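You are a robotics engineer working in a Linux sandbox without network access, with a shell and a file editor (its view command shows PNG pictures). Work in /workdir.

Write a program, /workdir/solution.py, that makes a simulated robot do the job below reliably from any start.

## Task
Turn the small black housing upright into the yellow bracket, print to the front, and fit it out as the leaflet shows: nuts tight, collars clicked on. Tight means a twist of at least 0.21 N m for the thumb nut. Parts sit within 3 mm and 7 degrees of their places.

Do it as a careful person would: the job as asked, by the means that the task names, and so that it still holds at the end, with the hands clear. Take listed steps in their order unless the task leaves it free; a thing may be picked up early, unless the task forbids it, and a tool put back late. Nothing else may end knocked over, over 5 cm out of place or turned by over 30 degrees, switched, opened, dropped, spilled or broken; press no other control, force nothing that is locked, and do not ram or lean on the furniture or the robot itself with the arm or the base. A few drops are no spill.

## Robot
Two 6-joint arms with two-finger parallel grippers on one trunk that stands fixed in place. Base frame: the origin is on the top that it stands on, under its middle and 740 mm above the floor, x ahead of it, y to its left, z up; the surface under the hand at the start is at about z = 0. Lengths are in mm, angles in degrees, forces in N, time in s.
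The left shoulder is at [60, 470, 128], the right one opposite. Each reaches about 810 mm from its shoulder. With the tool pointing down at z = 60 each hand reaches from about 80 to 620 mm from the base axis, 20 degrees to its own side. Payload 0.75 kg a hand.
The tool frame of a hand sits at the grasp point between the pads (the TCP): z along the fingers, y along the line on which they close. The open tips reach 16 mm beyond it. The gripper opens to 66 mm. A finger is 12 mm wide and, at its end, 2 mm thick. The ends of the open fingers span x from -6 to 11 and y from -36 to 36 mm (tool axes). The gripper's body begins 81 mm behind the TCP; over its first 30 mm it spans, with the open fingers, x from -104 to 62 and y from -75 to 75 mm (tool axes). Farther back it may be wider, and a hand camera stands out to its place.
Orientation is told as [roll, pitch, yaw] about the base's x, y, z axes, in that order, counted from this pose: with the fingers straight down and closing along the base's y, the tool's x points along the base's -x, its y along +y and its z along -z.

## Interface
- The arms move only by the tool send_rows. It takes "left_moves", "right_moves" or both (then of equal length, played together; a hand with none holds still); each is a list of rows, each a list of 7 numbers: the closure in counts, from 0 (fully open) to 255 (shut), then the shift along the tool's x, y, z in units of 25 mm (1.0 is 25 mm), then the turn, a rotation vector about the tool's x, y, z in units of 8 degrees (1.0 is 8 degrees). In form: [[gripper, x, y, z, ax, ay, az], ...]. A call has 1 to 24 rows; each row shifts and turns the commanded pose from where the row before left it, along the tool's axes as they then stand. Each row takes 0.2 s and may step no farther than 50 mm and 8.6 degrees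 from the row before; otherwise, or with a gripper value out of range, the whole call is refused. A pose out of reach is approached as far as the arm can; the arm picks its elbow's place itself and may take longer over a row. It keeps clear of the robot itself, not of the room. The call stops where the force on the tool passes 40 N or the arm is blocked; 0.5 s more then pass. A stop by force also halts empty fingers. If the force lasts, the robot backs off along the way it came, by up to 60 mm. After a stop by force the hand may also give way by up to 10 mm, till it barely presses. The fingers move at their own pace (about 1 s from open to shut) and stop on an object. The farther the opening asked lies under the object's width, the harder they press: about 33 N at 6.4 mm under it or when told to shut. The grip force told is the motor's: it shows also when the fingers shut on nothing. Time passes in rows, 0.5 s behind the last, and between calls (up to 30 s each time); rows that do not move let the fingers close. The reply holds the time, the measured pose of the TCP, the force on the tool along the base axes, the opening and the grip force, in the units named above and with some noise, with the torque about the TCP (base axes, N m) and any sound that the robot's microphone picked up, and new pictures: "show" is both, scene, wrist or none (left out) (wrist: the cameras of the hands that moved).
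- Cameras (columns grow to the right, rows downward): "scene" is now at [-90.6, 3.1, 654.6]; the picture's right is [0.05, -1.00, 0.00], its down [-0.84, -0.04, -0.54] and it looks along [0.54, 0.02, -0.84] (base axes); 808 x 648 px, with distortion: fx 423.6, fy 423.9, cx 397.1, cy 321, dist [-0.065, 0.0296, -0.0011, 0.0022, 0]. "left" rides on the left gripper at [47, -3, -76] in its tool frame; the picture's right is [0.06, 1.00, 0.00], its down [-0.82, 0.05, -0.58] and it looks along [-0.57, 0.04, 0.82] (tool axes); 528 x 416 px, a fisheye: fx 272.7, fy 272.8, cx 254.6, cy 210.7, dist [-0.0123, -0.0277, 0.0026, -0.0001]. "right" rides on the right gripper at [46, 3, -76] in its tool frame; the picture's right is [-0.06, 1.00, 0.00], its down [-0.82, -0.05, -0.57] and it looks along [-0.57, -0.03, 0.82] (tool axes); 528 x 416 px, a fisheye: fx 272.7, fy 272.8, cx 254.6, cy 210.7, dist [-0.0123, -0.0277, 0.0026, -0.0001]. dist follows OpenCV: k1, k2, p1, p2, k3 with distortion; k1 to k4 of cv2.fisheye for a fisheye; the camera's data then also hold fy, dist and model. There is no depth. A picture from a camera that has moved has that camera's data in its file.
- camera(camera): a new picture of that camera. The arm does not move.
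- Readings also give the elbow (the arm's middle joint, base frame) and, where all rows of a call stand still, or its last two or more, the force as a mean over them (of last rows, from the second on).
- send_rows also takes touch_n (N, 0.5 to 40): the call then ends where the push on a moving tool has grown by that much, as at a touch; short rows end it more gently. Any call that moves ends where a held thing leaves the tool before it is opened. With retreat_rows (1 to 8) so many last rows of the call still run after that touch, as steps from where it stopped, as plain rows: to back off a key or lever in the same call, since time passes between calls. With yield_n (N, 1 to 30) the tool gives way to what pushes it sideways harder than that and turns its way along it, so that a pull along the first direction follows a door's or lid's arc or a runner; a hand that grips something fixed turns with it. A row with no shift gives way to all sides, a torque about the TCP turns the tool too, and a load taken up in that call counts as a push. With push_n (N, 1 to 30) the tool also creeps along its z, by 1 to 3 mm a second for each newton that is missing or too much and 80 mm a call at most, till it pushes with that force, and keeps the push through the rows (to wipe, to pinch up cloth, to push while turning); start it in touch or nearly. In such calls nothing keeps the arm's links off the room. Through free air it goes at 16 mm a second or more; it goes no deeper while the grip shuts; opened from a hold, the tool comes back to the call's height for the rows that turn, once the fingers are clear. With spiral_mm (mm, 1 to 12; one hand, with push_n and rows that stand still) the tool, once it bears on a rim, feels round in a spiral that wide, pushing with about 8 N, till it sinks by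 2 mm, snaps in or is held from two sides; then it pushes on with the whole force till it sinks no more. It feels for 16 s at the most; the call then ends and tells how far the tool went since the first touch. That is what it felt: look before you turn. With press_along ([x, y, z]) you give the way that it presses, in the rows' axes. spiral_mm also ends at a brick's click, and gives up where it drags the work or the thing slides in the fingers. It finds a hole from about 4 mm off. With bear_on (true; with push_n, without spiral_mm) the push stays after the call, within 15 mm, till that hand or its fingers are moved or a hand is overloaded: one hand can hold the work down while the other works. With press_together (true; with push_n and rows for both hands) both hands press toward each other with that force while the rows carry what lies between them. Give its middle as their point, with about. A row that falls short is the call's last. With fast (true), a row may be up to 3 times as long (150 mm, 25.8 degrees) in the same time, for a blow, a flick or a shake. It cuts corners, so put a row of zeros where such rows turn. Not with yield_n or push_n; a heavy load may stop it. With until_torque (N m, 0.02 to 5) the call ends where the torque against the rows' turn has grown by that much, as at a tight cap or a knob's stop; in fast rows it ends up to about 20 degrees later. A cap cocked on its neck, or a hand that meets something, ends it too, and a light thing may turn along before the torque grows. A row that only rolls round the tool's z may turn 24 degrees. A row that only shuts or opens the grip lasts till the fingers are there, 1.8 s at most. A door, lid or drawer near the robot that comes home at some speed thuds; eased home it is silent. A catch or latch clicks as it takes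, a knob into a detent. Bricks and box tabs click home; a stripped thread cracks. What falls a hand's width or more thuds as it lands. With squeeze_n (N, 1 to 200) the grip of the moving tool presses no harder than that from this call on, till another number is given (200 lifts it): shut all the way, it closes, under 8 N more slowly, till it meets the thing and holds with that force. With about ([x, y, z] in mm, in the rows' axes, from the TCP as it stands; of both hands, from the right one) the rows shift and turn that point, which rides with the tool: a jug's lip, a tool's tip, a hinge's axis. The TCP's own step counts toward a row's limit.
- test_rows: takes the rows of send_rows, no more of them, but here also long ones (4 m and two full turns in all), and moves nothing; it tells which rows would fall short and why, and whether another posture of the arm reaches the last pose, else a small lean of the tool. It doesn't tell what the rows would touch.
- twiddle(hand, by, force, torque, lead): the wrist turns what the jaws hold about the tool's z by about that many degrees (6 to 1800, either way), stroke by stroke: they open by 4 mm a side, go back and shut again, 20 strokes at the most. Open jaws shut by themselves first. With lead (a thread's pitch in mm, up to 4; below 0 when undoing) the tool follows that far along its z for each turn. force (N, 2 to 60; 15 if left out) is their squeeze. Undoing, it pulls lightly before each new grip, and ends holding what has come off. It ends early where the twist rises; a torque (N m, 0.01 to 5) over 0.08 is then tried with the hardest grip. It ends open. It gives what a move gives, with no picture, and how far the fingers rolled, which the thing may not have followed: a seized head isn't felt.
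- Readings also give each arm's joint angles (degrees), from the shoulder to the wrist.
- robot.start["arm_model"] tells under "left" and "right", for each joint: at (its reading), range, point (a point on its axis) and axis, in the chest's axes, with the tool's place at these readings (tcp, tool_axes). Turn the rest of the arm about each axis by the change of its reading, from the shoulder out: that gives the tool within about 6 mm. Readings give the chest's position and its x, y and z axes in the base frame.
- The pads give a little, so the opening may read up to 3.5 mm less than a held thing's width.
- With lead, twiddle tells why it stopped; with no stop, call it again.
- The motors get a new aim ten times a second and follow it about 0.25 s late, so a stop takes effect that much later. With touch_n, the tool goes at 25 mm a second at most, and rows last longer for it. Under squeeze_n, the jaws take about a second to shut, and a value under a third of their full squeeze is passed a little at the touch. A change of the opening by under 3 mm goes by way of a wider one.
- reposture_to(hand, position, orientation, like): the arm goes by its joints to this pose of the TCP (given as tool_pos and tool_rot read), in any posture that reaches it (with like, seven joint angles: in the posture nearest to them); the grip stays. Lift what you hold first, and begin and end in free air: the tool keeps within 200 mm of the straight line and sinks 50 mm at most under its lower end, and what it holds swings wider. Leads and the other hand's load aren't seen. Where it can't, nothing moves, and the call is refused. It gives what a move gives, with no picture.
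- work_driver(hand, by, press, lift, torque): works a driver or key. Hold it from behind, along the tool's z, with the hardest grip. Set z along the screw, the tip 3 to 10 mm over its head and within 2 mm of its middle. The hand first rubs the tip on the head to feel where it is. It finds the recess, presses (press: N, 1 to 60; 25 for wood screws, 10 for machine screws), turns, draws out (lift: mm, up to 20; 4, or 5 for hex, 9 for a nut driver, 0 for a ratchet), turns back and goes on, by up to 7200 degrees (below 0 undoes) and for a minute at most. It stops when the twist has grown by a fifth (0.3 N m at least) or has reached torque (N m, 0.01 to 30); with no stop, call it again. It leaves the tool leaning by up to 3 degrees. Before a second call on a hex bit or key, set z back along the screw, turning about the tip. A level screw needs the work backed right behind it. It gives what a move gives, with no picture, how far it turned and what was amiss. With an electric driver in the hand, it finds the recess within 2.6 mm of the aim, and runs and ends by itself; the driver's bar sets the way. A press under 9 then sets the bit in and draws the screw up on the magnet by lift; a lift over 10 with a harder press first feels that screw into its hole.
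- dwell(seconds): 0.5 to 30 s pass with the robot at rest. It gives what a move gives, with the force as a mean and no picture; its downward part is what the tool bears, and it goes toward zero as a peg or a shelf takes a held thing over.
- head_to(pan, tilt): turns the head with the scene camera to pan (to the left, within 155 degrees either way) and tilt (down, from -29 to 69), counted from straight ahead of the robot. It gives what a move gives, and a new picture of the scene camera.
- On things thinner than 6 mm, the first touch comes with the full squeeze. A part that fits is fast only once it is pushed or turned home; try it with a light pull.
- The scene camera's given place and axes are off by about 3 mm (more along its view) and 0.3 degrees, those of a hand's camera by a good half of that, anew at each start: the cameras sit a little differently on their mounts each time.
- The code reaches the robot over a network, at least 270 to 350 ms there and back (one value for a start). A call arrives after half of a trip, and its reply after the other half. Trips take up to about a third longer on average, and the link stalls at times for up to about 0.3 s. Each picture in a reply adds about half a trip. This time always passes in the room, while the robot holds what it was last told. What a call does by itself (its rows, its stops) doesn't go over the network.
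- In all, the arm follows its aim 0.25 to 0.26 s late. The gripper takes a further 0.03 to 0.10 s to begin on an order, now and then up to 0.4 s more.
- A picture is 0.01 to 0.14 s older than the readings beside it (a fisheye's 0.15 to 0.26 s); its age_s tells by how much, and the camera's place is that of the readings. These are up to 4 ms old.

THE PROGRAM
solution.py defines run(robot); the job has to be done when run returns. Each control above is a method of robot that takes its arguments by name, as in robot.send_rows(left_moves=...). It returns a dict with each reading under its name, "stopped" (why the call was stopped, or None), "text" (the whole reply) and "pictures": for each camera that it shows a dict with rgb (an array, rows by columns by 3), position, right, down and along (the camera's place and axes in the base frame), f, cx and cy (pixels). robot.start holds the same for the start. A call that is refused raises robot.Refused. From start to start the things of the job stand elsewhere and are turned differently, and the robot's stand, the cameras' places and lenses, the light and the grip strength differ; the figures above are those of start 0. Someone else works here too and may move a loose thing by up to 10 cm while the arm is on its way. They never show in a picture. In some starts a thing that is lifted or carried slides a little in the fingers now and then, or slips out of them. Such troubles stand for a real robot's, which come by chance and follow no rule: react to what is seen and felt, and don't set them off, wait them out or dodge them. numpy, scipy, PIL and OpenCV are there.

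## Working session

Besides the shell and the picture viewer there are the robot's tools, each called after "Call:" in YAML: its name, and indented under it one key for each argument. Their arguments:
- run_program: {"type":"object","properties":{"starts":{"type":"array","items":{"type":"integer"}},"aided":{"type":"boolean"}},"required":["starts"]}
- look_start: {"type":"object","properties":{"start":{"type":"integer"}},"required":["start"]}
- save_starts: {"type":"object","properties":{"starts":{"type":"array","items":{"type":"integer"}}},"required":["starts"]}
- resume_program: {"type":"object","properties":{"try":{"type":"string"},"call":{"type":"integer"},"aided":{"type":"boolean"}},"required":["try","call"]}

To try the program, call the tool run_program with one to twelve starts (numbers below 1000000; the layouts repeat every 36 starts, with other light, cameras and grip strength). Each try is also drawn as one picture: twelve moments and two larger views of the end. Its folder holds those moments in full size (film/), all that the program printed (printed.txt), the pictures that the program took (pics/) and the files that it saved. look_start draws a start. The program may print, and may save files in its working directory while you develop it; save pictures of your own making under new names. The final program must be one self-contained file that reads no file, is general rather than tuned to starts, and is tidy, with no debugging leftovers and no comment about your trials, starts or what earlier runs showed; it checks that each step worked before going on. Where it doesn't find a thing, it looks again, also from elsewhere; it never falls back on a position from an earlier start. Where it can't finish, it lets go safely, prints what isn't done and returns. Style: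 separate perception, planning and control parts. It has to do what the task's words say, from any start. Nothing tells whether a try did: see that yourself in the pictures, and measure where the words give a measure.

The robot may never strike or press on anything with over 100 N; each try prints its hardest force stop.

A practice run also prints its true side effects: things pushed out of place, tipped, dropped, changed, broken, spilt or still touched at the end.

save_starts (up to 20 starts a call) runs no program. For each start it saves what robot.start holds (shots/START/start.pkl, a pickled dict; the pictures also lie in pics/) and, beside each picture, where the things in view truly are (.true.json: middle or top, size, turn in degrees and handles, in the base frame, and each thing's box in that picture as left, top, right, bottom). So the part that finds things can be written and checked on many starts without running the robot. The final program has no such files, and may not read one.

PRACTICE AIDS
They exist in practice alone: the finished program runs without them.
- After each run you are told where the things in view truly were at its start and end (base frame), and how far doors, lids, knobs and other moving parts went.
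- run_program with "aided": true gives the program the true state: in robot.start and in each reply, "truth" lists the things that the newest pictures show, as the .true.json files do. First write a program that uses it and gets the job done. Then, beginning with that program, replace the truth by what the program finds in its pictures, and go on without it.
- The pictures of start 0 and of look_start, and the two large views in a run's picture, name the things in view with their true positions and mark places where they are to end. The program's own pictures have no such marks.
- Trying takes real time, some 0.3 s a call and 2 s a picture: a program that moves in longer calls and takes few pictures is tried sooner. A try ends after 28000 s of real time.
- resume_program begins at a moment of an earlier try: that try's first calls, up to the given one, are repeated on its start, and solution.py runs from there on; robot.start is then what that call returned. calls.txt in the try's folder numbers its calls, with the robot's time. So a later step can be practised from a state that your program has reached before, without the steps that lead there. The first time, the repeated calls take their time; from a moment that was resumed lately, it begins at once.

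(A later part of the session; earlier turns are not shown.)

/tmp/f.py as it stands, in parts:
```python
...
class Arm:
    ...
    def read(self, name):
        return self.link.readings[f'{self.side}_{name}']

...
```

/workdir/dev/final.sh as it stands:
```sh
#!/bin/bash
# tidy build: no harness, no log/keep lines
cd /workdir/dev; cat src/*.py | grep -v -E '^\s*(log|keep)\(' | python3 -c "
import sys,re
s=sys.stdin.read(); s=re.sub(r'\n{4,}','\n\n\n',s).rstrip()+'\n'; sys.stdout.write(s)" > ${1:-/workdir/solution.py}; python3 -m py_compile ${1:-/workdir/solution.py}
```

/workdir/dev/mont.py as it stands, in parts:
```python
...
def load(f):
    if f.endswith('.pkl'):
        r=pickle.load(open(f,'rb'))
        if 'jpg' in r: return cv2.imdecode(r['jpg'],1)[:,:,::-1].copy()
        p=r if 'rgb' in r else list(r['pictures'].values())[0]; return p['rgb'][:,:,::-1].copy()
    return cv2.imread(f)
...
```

View /workdir/runs/041_start309/film.png

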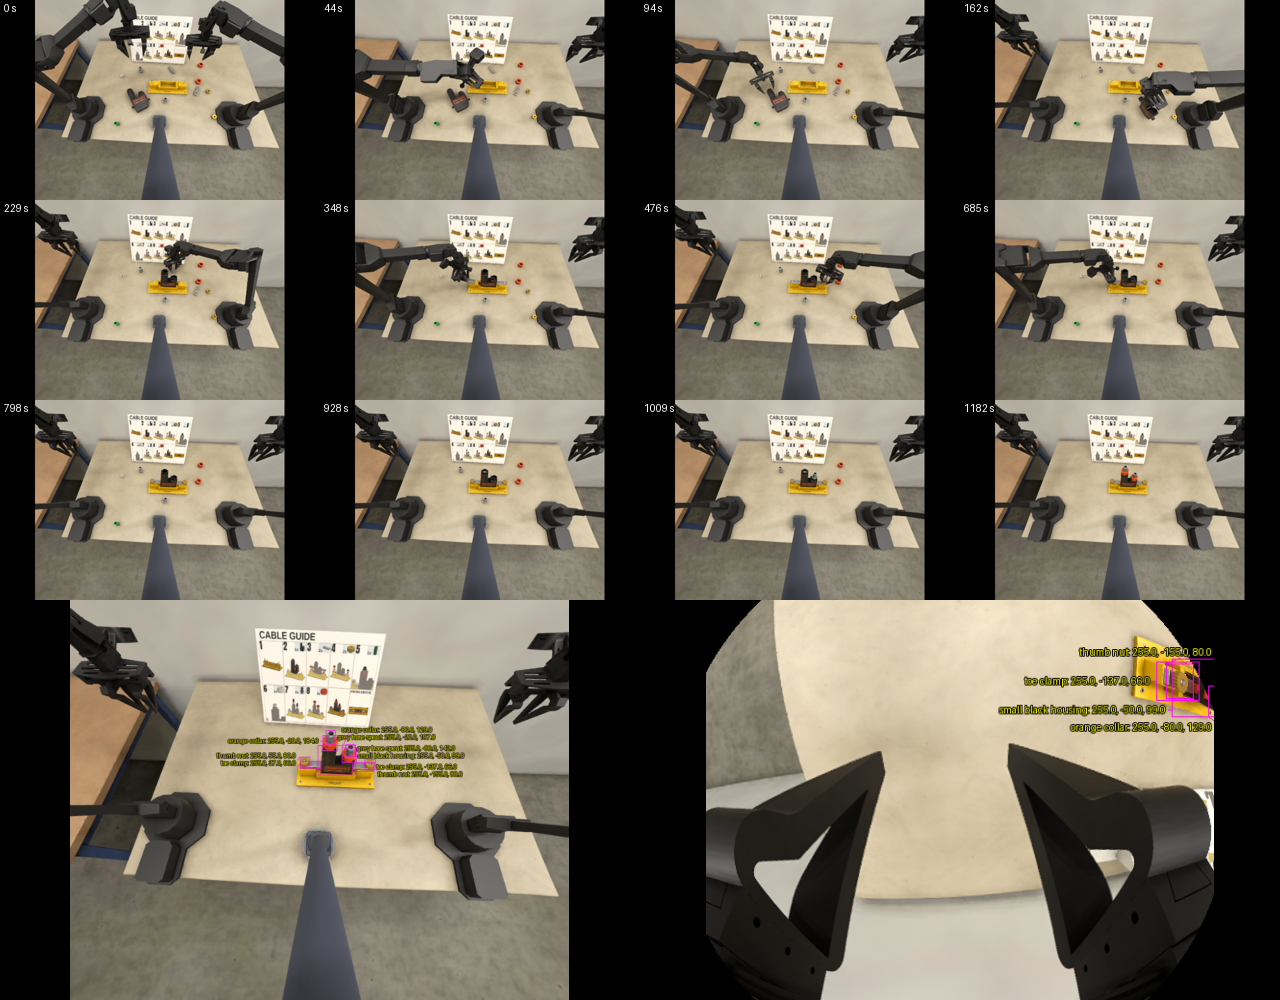

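```bash
cd /workdir/dev && cat > t84.py <<'EOF'
import sys,glob,json,os,cv2,numpy as np
# for each try: the hand pictures that look into the tall tower between the nuts and the tall spout
def cams(run):
    out=[]
    for j in sorted(glob.glob(f'/workdir/runs/{run}/pics/*.json')):
        if 'scene' in j: continue
        out.append((os.path.basename(j)[:-5],json.load(open(j)),j[:-5]+'.png'))
    return out
def project(d,p):
    R=np.array([d['right'],d['down'],d['along']]); l=R@(np.array(p)-d['position'])
    r=np.hypot(l[0],l[1]); a=np.arctan2(r,l[2]); k=d['dist']
    b=a*(1+k[0]*a**2+k[1]*a**4+k[2]*a**6+k[3]*a**8)
    return np.array([d['cx'],d['cy']])+l[:2]/r*b*d['f'],np.linalg.norm(l)
run,x,y=sys.argv[1],float(sys.argv[2]),float(sys.argv[3]); tiles=[]
for n,d,png in cams(run):
    px,dist=project(d,[x,y,174])
    if dist<230 and d['position'][2]>240 and 60<px[0]<468 and 40<px[1]<380 and int(n[:3])>int(sys.argv[4]):
        im=cv2.copyMakeBorder(cv2.imread(png),100,100,100,100,cv2.BORDER_CONSTANT); u,v=px.astype(int)+100
        t=cv2.resize(im[v-70:v+70,u-70:u+70],(210,210),interpolation=cv2.INTER_CUBIC)
        cv2.putText(t,n,(2,14),0,0.5,(0,255,255),1); tiles.append(t)
tiles=tiles[:24]; tiles+=[np.zeros_like(tiles[0])]*(-len(tiles)%6)
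cv2.imwrite('v.jpg',np.vstack([np.hstack(tiles[i:i+6]) for i in range(0,len(tiles),6)]))
EOF
python3 -c "
import json;print(json.load(open('/workdir/runs/041_start309/pics/628_right.json')))"; python3 t84.py 041_start309 255 -20 400
```

```text
{'position': [228.8, -138.5, 246.6], 'right': [-0.8753, 0.4817, 0.0427], 'down': [0.3671, 0.6043, 0.7071], 'along': [0.3149, 0.6346, -0.7058], 'f': 272.7, 'cx': 254.6, 'cy': 210.7, 'fy': 272.8, 'dist': [-0.0123, -0.0277, 0.0026, -0.0001], 'model': 'fisheye', 'age_s': 0.253}
```

View /workdir/dev/v.jpg

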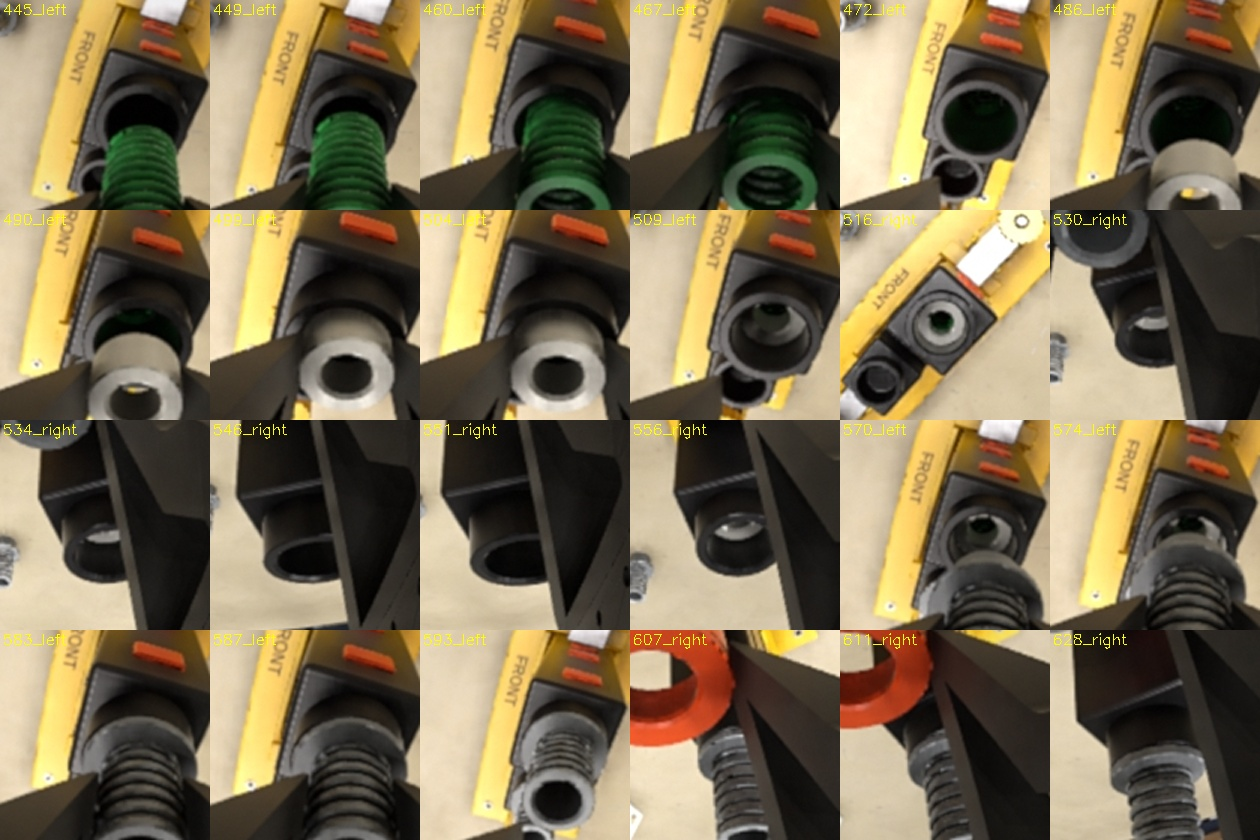

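```bash
cd /workdir/dev && cat > t85.py <<'EOF'
exec(open('t84.py').read().split("run,x,y=")[0])
rows=[]
for st,x,y in ((301,305,80),(303,254,80),(304,255,31),(305,255,130),(308,255,29)):
    tiles=[]
    for n,d,png in cams(f'041_start{st}'):
        px,dist=project(d,[x,y,174])
        if dist<175 and d['position'][2]>240 and abs(px[0]-d['cx'])<45 and 40<px[1]<380:
            im=cv2.copyMakeBorder(cv2.imread(png),100,100,100,100,cv2.BORDER_CONSTANT); u,v=px.astype(int)+100
            c=im[v-45:v+45,u-45:u+45]; f=c.astype(int)
            green=((f[...,1]>1.5*f[...,2]+8)&(f[...,1]>1.3*f[...,0])).mean()
            if tiles or green>0.05:
                t=cv2.resize(c,(108,108),interpolation=cv2.INTER_CUBIC); t=np.uint8(255*(t/255)**0.7)
                cv2.putText(t,f'{st}:{n[:3]}',(2,11),0,0.4,(0,255,255),1); tiles.append(t)
    tiles=tiles[:13]; rows.append(np.hstack(tiles+[np.zeros_like(tiles[0])]*(13-len(tiles))))
cv2.imwrite('v.jpg',np.vstack(rows))
EOF
python3 t85.py
```

```text
(no output)
```

View /workdir/dev/v.jpg

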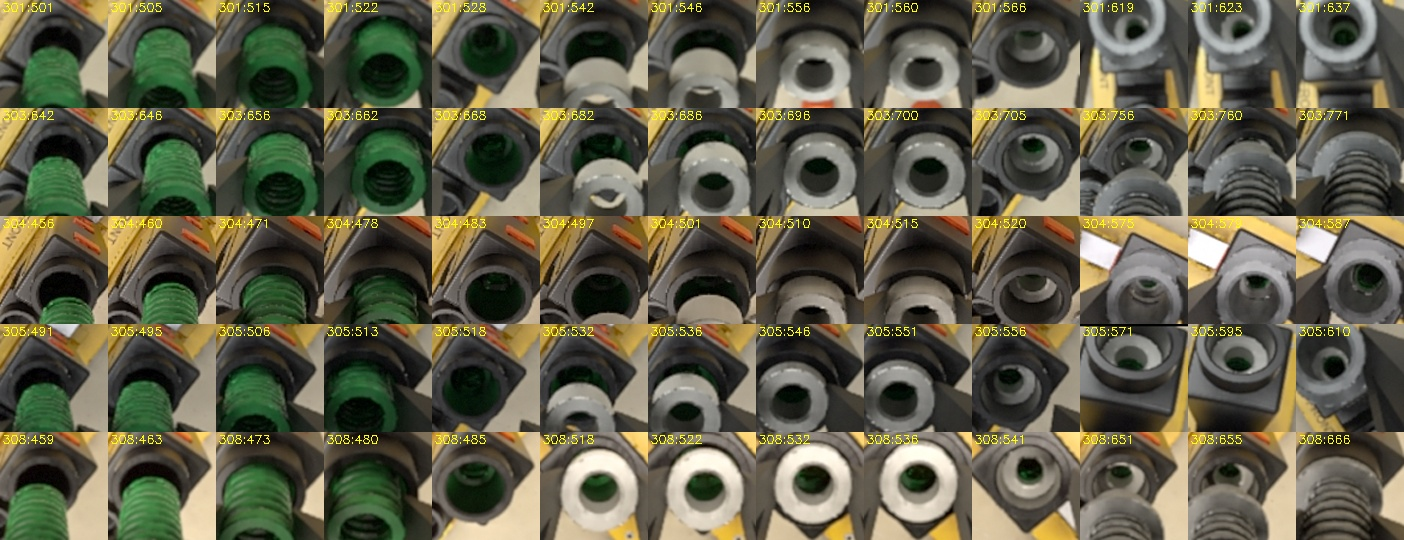

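Call:
run_program:
  starts: [312,313,314,315,316,317,318,319,320,321,322,323]
  aided: false

```text
start 312: the program ran to its end; ended at 1269 s after 673 calls; force stops 0; side effects: none; picture: runs/042_start312/film.png
truly, at the start (base frame, mm): small black housing middle [255.0, 241.0, 19.0], turned -89.0 degrees; green spring middle [415.0, 184.0, 23.0], turned 115.0 degrees; white slider middle [116.0, 314.0, 7.0], turned 64.0 degrees; toe clamp middle [394.0, -148.0, 6.0], turned -2.0 degrees; grey hose spout middle [426.0, -33.0, 25.0], turned -90.0 degrees; toe clamp middle [374.0, 50.0, 6.0], turned 20.0 degrees; grey hose spout middle [439.0, -100.0, 25.0], turned 51.0 degrees; thumb nut middle [179.0, -235.0, 8.0], turned -88.0 degrees; orange collar middle [355.0, -241.0, 10.0], turned 45.0 degrees; thumb nut middle [214.0, -351.0, 8.0], turned -68.0 degrees; orange collar middle [328.0, -328.0, 10.0], turned -68.0 degrees; leaflet middle [587.0, 0.0, 133.0], turned -89.0 degrees
truly, at the end (base frame, mm): small black housing middle [256.0, 0.0, 99.0], turned -90.0 degrees; green spring middle [256.0, 29.0, 135.0], turned 111.0 degrees; white slider middle [255.0, 30.0, 164.0], turned -174.0 degrees; toe clamp middle [256.0, -86.0, 66.0], turned -90.0 degrees; grey hose spout middle [256.0, 29.0, 197.0], turned -59.0 degrees; toe clamp middle [255.0, 87.0, 66.0], turned 90.0 degrees; grey hose spout middle [256.0, -31.0, 142.0], turned 82.0 degrees; thumb nut middle [255.0, -105.0, 80.0], turned 89.0 degrees; orange collar middle [256.0, -30.0, 129.0], turned 60.0 degrees; thumb nut middle [255.0, 105.0, 80.0], turned -37.0 degrees; orange collar middle [256.0, 30.0, 184.0], turned 112.0 degrees
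The cable guide is assembled.

start 313: the program ran to its end; ended at 1419 s after 775 calls; force stops 0; side effects: none; picture: runs/042_start313/film.png
truly, at the start (base frame, mm): small black housing middle [368.0, 314.0, 19.0], turned -59.0 degrees; green spring middle [200.0, 370.0, 23.0], turned 142.0 degrees; white slider middle [186.0, 443.0, 7.0], turned 51.0 degrees; toe clamp middle [480.0, -218.0, 6.0], turned 112.0 degrees; grey hose spout middle [114.0, -245.0, 25.0], turned 45.0 degrees; toe clamp middle [33.0, -92.0, 6.0], turned 170.0 degrees; grey hose spout middle [388.0, -394.0, 25.0], turned -152.0 degrees; thumb nut middle [238.0, -188.0, 8.0], turned -93.0 degrees; orange collar middle [442.0, -101.0, 10.0], turned -119.0 degrees; thumb nut middle [409.0, -172.0, 8.0], turned -29.0 degrees; orange collar middle [324.0, -297.0, 10.0], turned 41.0 degrees; leaflet middle [626.0, 134.0, 133.0], turned -91.0 degrees
truly, at the end (base frame, mm): small black housing middle [306.0, 51.0, 99.0], turned -90.0 degrees; green spring middle [306.0, 82.0, 135.0], turned 110.0 degrees; white slider middle [306.0, 81.0, 164.0], turned 111.0 degrees; toe clamp middle [306.0, -36.0, 66.0], turned -91.0 degrees; grey hose spout middle [305.0, 20.0, 142.0], turned 28.0 degrees; toe clamp middle [305.0, 137.0, 66.0], turned 90.0 degrees; grey hose spout middle [305.0, 81.0, 197.0], turned 76.0 degrees; thumb nut middle [305.0, -55.0, 80.0], turned -113.0 degrees; orange collar middle [306.0, 21.0, 129.0], turned -104.0 degrees; thumb nut middle [305.0, 155.0, 80.0], turned 13.0 degrees; orange collar middle [306.0, 81.0, 184.0], turned -124.0 degrees
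The cable guide is assembled.

start 314: the program ran to its end; ended at 1311 s after 672 calls; force stops 0; side effects: none; picture: runs/042_start314/film.png
truly, at the start (base frame, mm): small black housing middle [109.0, 273.0, 19.0], turned -74.0 degrees; green spring middle [257.0, -78.0, 23.0], turned 163.0 degrees; white slider middle [299.0, 66.0, 7.0], turned -87.0 degrees; toe clamp middle [-85.0, -270.0, 6.0], turned -50.0 degrees; grey hose spout middle [273.0, -28.0, 25.0], turned -34.0 degrees; toe clamp middle [-91.0, -22.0, 6.0], turned 45.0 degrees; grey hose spout middle [250.0, -320.0, 25.0], turned 9.0 degrees; thumb nut middle [169.0, -207.0, 8.0], turned -95.0 degrees; orange collar middle [228.0, -215.0, 10.0], turned 70.0 degrees; thumb nut middle [119.0, -352.0, 8.0], turned -56.0 degrees; orange collar middle [342.0, -318.0, 10.0], turned 101.0 degrees; leaflet middle [467.0, 4.0, 133.0], turned -88.0 degrees
truly, at the end (base frame, mm): small black housing middle [155.0, 1.0, 99.0], turned -90.0 degrees; green spring middle [156.0, 30.0, 135.0], turned -168.0 degrees; white slider middle [155.0, 30.0, 164.0], turned -97.0 degrees; toe clamp middle [155.0, -87.0, 66.0], turned -90.0 degrees; grey hose spout middle [155.0, -30.0, 142.0], turned -20.0 degrees; toe clamp middle [155.0, 87.0, 66.0], turned 91.0 degrees; grey hose spout middle [156.0, 30.0, 197.0], turned 38.0 degrees; thumb nut middle [155.0, -105.0, 80.0], turned -69.0 degrees; orange collar middle [155.0, 31.0, 184.0], turned 86.0 degrees; thumb nut middle [155.0, 105.0, 80.0], turned -134.0 degrees; orange collar middle [155.0, -29.0, 129.0], turned 146.0 degrees
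Could not fit the housing: the housing has slipped out of the fingers.
The cable guide is assembled.

start 315: the program ran to its end; ended at 1216 s after 607 calls; force stops 0; side effects: none; picture: runs/042_start315/film.png
truly, at the start (base frame, mm): small black housing middle [261.0, 346.0, 19.0], turned -106.0 degrees; green spring middle [369.0, 171.0, 23.0], turned 69.0 degrees; white slider middle [3.0, 169.0, 7.0], turned -26.0 degrees; toe clamp middle [112.0, -216.0, 6.0], turned -109.0 degrees; grey hose spout middle [400.0, 86.0, 25.0], turned -174.0 degrees; toe clamp middle [129.0, 53.0, 6.0], turned 70.0 degrees; grey hose spout middle [291.0, -341.0, 25.0], turned -4.0 degrees; thumb nut middle [198.0, -222.0, 8.0], turned -68.0 degrees; orange collar middle [237.0, -147.0, 10.0], turned -98.0 degrees; thumb nut middle [253.0, -251.0, 8.0], turned -83.0 degrees; orange collar middle [359.0, -200.0, 10.0], turned -85.0 degrees; leaflet middle [606.0, 31.0, 133.0], turned -85.0 degrees
truly, at the end (base frame, mm): small black housing middle [255.0, 101.0, 99.0], turned -90.0 degrees; green spring middle [256.0, 130.0, 135.0], turned 47.0 degrees; white slider middle [255.0, 131.0, 164.0], turned 23.0 degrees; toe clamp middle [255.0, 13.0, 66.0], turned -90.0 degrees; grey hose spout middle [255.0, 70.0, 142.0], turned 172.0 degrees; toe clamp middle [255.0, 187.0, 66.0], turned 90.0 degrees; grey hose spout middle [255.0, 131.0, 197.0], turned -156.0 degrees; thumb nut middle [255.0, -5.0, 80.0], turned -106.0 degrees; orange collar middle [255.0, 131.0, 184.0], turned 172.0 degrees; thumb nut middle [255.0, 205.0, 80.0], turned -59.0 degrees; orange collar middle [255.0, 71.0, 129.0], turned 156.0 degrees
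Could not fit the housing: the housing is not where it was.
The cable guide is assembled.

start 316: the program ran to its end; ended at 1187 s after 626 calls; force stops 0; side effects: none; picture: runs/042_start316/film.png
truly, at the start (base frame, mm): small black housing middle [214.0, 233.0, 19.0], turned -85.0 degrees; green spring middle [339.0, 148.0, 23.0], turned 69.0 degrees; white slider middle [141.0, 351.0, 7.0], turned -153.0 degrees; toe clamp middle [257.0, -446.0, 6.0], turned -60.0 degrees; grey hose spout middle [232.0, -344.0, 25.0], turned -115.0 degrees; toe clamp middle [404.0, -80.0, 6.0], turned -130.0 degrees; grey hose spout middle [350.0, -165.0, 25.0], turned -148.0 degrees; thumb nut middle [69.0, -246.0, 8.0], turned -85.0 degrees; orange collar middle [241.0, -193.0, 10.0], turned -128.0 degrees; thumb nut middle [174.0, -223.0, 8.0], turned -66.0 degrees; orange collar middle [368.0, -286.0, 10.0], turned -50.0 degrees; leaflet middle [597.0, -9.0, 133.0], turned -85.0 degrees
truly, at the end (base frame, mm): small black housing middle [255.0, 0.0, 99.0], turned -90.0 degrees; green spring middle [255.0, 30.0, 135.0], turned 52.0 degrees; white slider middle [255.0, 30.0, 164.0], turned -54.0 degrees; toe clamp middle [255.0, 86.0, 66.0], turned 89.0 degrees; grey hose spout middle [256.0, 29.0, 197.0], turned 63.0 degrees; toe clamp middle [255.0, -87.0, 66.0], turned -90.0 degrees; grey hose spout middle [255.0, -31.0, 142.0], turned -119.0 degrees; thumb nut middle [255.0, -105.0, 80.0], turned -149.0 degrees; orange collar middle [255.0, 30.0, 184.0], turned -173.0 degrees; thumb nut middle [255.0, 105.0, 80.0], turned -57.0 degrees; orange collar middle [255.0, -30.0, 129.0], turned -21.0 degrees
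The cable guide is assembled.

start 317: the program ran to its end; ended at 1361 s after 698 calls; force stops 0; side effects: none; picture: runs/042_start317/film.png
truly, at the start (base frame, mm): small black housing middle [211.0, 284.0, 19.0], turned -81.0 degrees; green spring middle [232.0, 418.0, 23.0], turned 66.0 degrees; white slider middle [309.0, 129.0, 7.0], turned 100.0 degrees; toe clamp middle [372.0, -269.0, 6.0], turned -123.0 degrees; grey hose spout middle [337.0, 58.0, 25.0], turned 36.0 degrees; toe clamp middle [482.0, -348.0, 6.0], turned -143.0 degrees; grey hose spout middle [164.0, -204.0, 25.0], turned -65.0 degrees; thumb nut middle [167.0, -279.0, 8.0], turned -65.0 degrees; orange collar middle [305.0, -237.0, 10.0], turned -89.0 degrees; thumb nut middle [232.0, -298.0, 8.0], turned -160.0 degrees; orange collar middle [312.0, -357.0, 10.0], turned -117.0 degrees; leaflet middle [484.0, -2.0, 133.0], turned -92.0 degrees
truly, at the end (base frame, mm): small black housing middle [205.0, 1.0, 99.0], turned -90.0 degrees; toe clamp middle [205.0, 87.0, 66.0], turned 90.0 degrees; grey hose spout middle [205.0, 30.0, 197.0], turned 21.0 degrees; toe clamp middle [205.0, -86.0, 66.0], turned -90.0 degrees; grey hose spout middle [206.0, -29.0, 142.0], turned -66.0 degrees; thumb nut middle [205.0, 105.0, 80.0], turned -32.0 degrees; orange collar middle [205.0, -29.0, 129.0], turned -59.0 degrees; thumb nut middle [205.0, -105.0, 80.0], turned -164.0 degrees; orange collar middle [205.0, 31.0, 184.0], turned 156.0 degrees
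Could not fit the left thumb nut: the thumb nut has slipped out of the fingers.
Could not fit the slider: it is not seen in its place.
The cable guide is assembled.

start 318: the program ran to its end; ended at 1270 s after 654 calls; force stops 0; side effects: none; picture: runs/042_start318/film.png
truly, at the start (base frame, mm): small black housing middle [244.0, 316.0, 19.0], turned -124.0 degrees; white slider middle [406.0, 146.0, 7.0], turned 80.0 degrees; toe clamp middle [302.0, -401.0, 6.0], turned -99.0 degrees; grey hose spout middle [156.0, -252.0, 25.0], turned 25.0 degrees; toe clamp middle [136.0, -37.0, 6.0], turned 46.0 degrees; grey hose spout middle [370.0, -381.0, 25.0], turned -155.0 degrees; thumb nut middle [194.0, -189.0, 8.0], turned -16.0 degrees; orange collar middle [333.0, -270.0, 10.0], turned 27.0 degrees; thumb nut middle [280.0, -163.0, 8.0], turned -78.0 degrees; orange collar middle [380.0, -197.0, 10.0], turned -107.0 degrees; leaflet middle [603.0, -63.0, 133.0], turned -85.0 degrees
truly, at the end (base frame, mm): small black housing middle [305.0, 49.0, 99.0], turned -90.0 degrees; green spring middle [305.0, 80.0, 135.0], turned 87.0 degrees; white slider middle [305.0, 80.0, 164.0], turned 68.0 degrees; toe clamp middle [305.0, 138.0, 66.0], turned 91.0 degrees; grey hose spout middle [305.0, 80.0, 197.0], turned -128.0 degrees; toe clamp middle [306.0, -37.0, 66.0], turned -90.0 degrees; grey hose spout middle [305.0, 19.0, 142.0], turned -109.0 degrees; thumb nut middle [305.0, -55.0, 80.0], turned -37.0 degrees; orange collar middle [305.0, 79.0, 184.0], turned -138.0 degrees; thumb nut middle [305.0, 155.0, 80.0], turned -42.0 degrees; orange collar middle [305.0, 19.0, 129.0], turned -92.0 degrees
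The cable guide is assembled.

start 319: the program ran to its end; ended at 1421 s after 681 calls; force stops 0; side effects: none; picture: runs/042_start319/film.png
truly, at the start (base frame, mm): small black housing middle [258.0, 334.0, 19.0], turned -102.0 degrees; green spring middle [336.0, 471.0, 23.0], turned -16.0 degrees; white slider middle [104.0, 266.0, 7.0], turned -125.0 degrees; toe clamp middle [364.0, -12.0, 6.0], turned -136.0 degrees; grey hose spout middle [525.0, -141.0, 25.0], turned -166.0 degrees; toe clamp middle [236.0, -326.0, 6.0], turned -72.0 degrees; grey hose spout middle [113.0, 31.0, 25.0], turned 146.0 degrees; thumb nut middle [145.0, -118.0, 8.0], turned -62.0 degrees; orange collar middle [215.0, -234.0, 10.0], turned -68.0 degrees; thumb nut middle [203.0, -143.0, 8.0], turned -58.0 degrees; orange collar middle [465.0, -131.0, 10.0], turned -82.0 degrees; leaflet middle [559.0, 218.0, 133.0], turned -92.0 degrees
truly, at the end (base frame, mm): small black housing middle [255.0, 100.0, 99.0], turned -90.0 degrees; toe clamp middle [256.0, 13.0, 66.0], turned -90.0 degrees; grey hose spout middle [255.0, 130.0, 197.0], turned -98.0 degrees; toe clamp middle [256.0, 187.0, 66.0], turned 90.0 degrees; grey hose spout middle [255.0, 70.0, 142.0], turned 176.0 degrees; thumb nut middle [255.0, -5.0, 80.0], turned -97.0 degrees; orange collar middle [255.0, 70.0, 129.0], turned 157.0 degrees; thumb nut middle [255.0, 205.0, 80.0], turned 177.0 degrees; orange collar middle [255.0, 130.0, 184.0], turned -37.0 degrees; leaflet middle [559.0, 218.0, 133.0], turned -92.0 degrees
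Could not fit the housing: the housing is not where it was.
Could not fit the tall collar: the collar has slipped out of the fingers.
The cable guide is assembled.

start 320: the program ran to its end; ended at 1317 s after 671 calls; force stops 0; side effects: none; picture: runs/042_start320/film.png
truly, at the start (base frame, mm): small black housing middle [255.0, 275.0, 19.0], turned -95.0 degrees; green spring middle [30.0, 109.0, 23.0], turned 153.0 degrees; white slider middle [405.0, 330.0, 7.0], turned 49.0 degrees; toe clamp middle [129.0, -167.0, 6.0], turned 61.0 degrees; grey hose spout middle [410.0, 38.0, 25.0], turned 80.0 degrees; toe clamp middle [-4.0, -221.0, 6.0], turned 112.0 degrees; grey hose spout middle [334.0, -19.0, 25.0], turned 84.0 degrees; thumb nut middle [164.0, -275.0, 8.0], turned -88.0 degrees; orange collar middle [311.0, -126.0, 10.0], turned -57.0 degrees; thumb nut middle [228.0, -269.0, 8.0], turned -98.0 degrees; orange collar middle [389.0, -323.0, 10.0], turned -81.0 degrees; leaflet middle [545.0, 48.0, 133.0], turned -91.0 degrees
truly, at the end (base frame, mm): small black housing middle [205.0, 51.0, 99.0], turned -90.0 degrees; toe clamp middle [206.0, 137.0, 66.0], turned 90.0 degrees; grey hose spout middle [206.0, 81.0, 197.0], turned 46.0 degrees; toe clamp middle [205.0, -37.0, 66.0], turned -89.0 degrees; grey hose spout middle [206.0, 20.0, 142.0], turned 100.0 degrees; thumb nut middle [205.0, -55.0, 80.0], turned -106.0 degrees; orange collar middle [206.0, 21.0, 129.0], turned -42.0 degrees; thumb nut middle [205.0, 155.0, 80.0], turned 126.0 degrees; orange collar middle [206.0, 81.0, 184.0], turned 130.0 degrees
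Could not tighten the right thumb nut: the fingers have lost it.
Could not fit the left thumb nut: the thumb nut is not where it was.
The cable guide is assembled.

start 321: the program ran to its end; ended at 1286 s after 656 calls; force stops 0; side effects: none; picture: runs/042_start321/film.png
truly, at the start (base frame, mm): small black housing middle [268.0, 241.0, 19.0], turned -103.0 degrees; green spring middle [-26.0, 126.0, 23.0], turned 77.0 degrees; white slider middle [8.0, 273.0, 7.0], turned -84.0 degrees; toe clamp middle [58.0, -325.0, 6.0], turned -117.0 degrees; grey hose spout middle [318.0, -201.0, 25.0], turned -114.0 degrees; toe clamp middle [-14.0, -156.0, 6.0], turned -7.0 degrees; grey hose spout middle [66.0, -58.0, 25.0], turned -150.0 degrees; thumb nut middle [15.0, -227.0, 8.0], turned -51.0 degrees; orange collar middle [422.0, -205.0, 10.0], turned -114.0 degrees; thumb nut middle [231.0, -281.0, 8.0], turned -80.0 degrees; orange collar middle [333.0, -317.0, 10.0], turned 1.0 degrees; leaflet middle [535.0, 58.0, 133.0], turned -82.0 degrees
truly, at the end (base frame, mm): small black housing middle [206.0, 0.0, 99.0], turned -90.0 degrees; green spring middle [205.0, 30.0, 135.0], turned 137.0 degrees; white slider middle [205.0, 30.0, 164.0], turned -52.0 degrees; toe clamp middle [206.0, 86.0, 66.0], turned 90.0 degrees; grey hose spout middle [206.0, -31.0, 142.0], turned -85.0 degrees; toe clamp middle [206.0, -87.0, 66.0], turned -90.0 degrees; grey hose spout middle [205.0, 30.0, 197.0], turned 178.0 degrees; thumb nut middle [205.0, 105.0, 80.0], turned -115.0 degrees; orange collar middle [206.0, -30.0, 129.0], turned -69.0 degrees; thumb nut middle [205.0, -105.0, 80.0], turned -84.0 degrees; orange collar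 middle [206.0, 30.0, 184.0], turned 46.0 degrees
The cable guide is assembled.

start 322: the program ran to its end; ended at 1397 s after 709 calls; force stops 0; side effects: none; picture: runs/042_start322/film.png
truly, at the start (base frame, mm): small black housing middle [150.0, 248.0, 19.0], turned -75.0 degrees; green spring middle [451.0, 86.0, 23.0], turned 166.0 degrees; white slider middle [327.0, 289.0, 7.0], turned 84.0 degrees; toe clamp middle [110.0, -128.0, 6.0], turned 58.0 degrees; grey hose spout middle [357.0, -311.0, 25.0], turned -98.0 degrees; toe clamp middle [428.0, -64.0, 6.0], turned -31.0 degrees; grey hose spout middle [388.0, 67.0, 25.0], turned 11.0 degrees; thumb nut middle [216.0, -235.0, 8.0], turned -107.0 degrees; orange collar middle [398.0, -179.0, 10.0], turned -74.0 degrees; thumb nut middle [192.0, -324.0, 8.0], turned 101.0 degrees; orange collar middle [291.0, -334.0, 10.0], turned -72.0 degrees; leaflet middle [601.0, 94.0, 133.0], turned -93.0 degrees
truly, at the end (base frame, mm): small black housing middle [255.0, 1.0, 99.0], turned -90.0 degrees; toe clamp middle [255.0, -88.0, 66.0], turned -89.0 degrees; grey hose spout middle [255.0, -30.0, 142.0], turned -53.0 degrees; toe clamp middle [254.0, 87.0, 66.0], turned 90.0 degrees; grey hose spout middle [255.0, 31.0, 197.0], turned -8.0 degrees; thumb nut middle [255.0, 105.0, 80.0], turned -93.0 degrees; orange collar middle [255.0, -29.0, 129.0], turned -59.0 degrees; thumb nut middle [255.0, -105.0, 80.0], turned 97.0 degrees; orange collar middle [255.0, 31.0, 184.0], turned -176.0 degrees
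Could not fit the housing: the housing is not where it was.
The cable guide is assembled.

start 323: the program ran to its end; ended at 1385 s after 699 calls; force stops 0; side effects: none; picture: runs/042_start323/film.png
truly, at the start (base frame, mm): small black housing middle [226.0, 213.0, 19.0], turned -94.0 degrees; green spring middle [25.0, 93.0, 23.0], turned 26.0 degrees; white slider middle [91.0, 46.0, 7.0], turned 33.0 degrees; toe clamp middle [26.0, -241.0, 6.0], turned -39.0 degrees; grey hose spout middle [158.0, -246.0, 25.0], turned -177.0 degrees; toe clamp middle [332.0, -3.0, 6.0], turned 45.0 degrees; grey hose spout middle [392.0, -159.0, 25.0], turned -92.0 degrees; thumb nut middle [233.0, -317.0, 8.0], turned -89.0 degrees; orange collar middle [222.0, -397.0, 10.0], turned 96.0 degrees; thumb nut middle [132.0, -302.0, 8.0], turned -9.0 degrees; orange collar middle [427.0, -320.0, 10.0], turned -112.0 degrees
truly, at the end (base frame, mm): small black housing middle [206.0, -50.0, 99.0], turned -90.0 degrees; green spring middle [205.0, -20.0, 135.0], turned 26.0 degrees; white slider middle [205.0, -20.0, 164.0], turned 68.0 degrees; toe clamp middle [206.0, 37.0, 66.0], turned 90.0 degrees; grey hose spout middle [206.0, -20.0, 197.0], turned -42.0 degrees; toe clamp middle [206.0, -138.0, 66.0], turned -90.0 degrees; grey hose spout middle [206.0, -80.0, 142.0], turned -63.0 degrees; thumb nut middle [205.0, -155.0, 80.0], turned -55.0 degrees; orange collar middle [206.0, -20.0, 184.0], turned 6.0 degrees; thumb nut middle [205.0, 55.0, 80.0], turned 32.0 degrees; orange collar middle [206.0, -80.0, 129.0], turned -52.0 degrees
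Could not fit the right thumb nut: the thumb nut is not where it was.
The cable guide is assembled.
```

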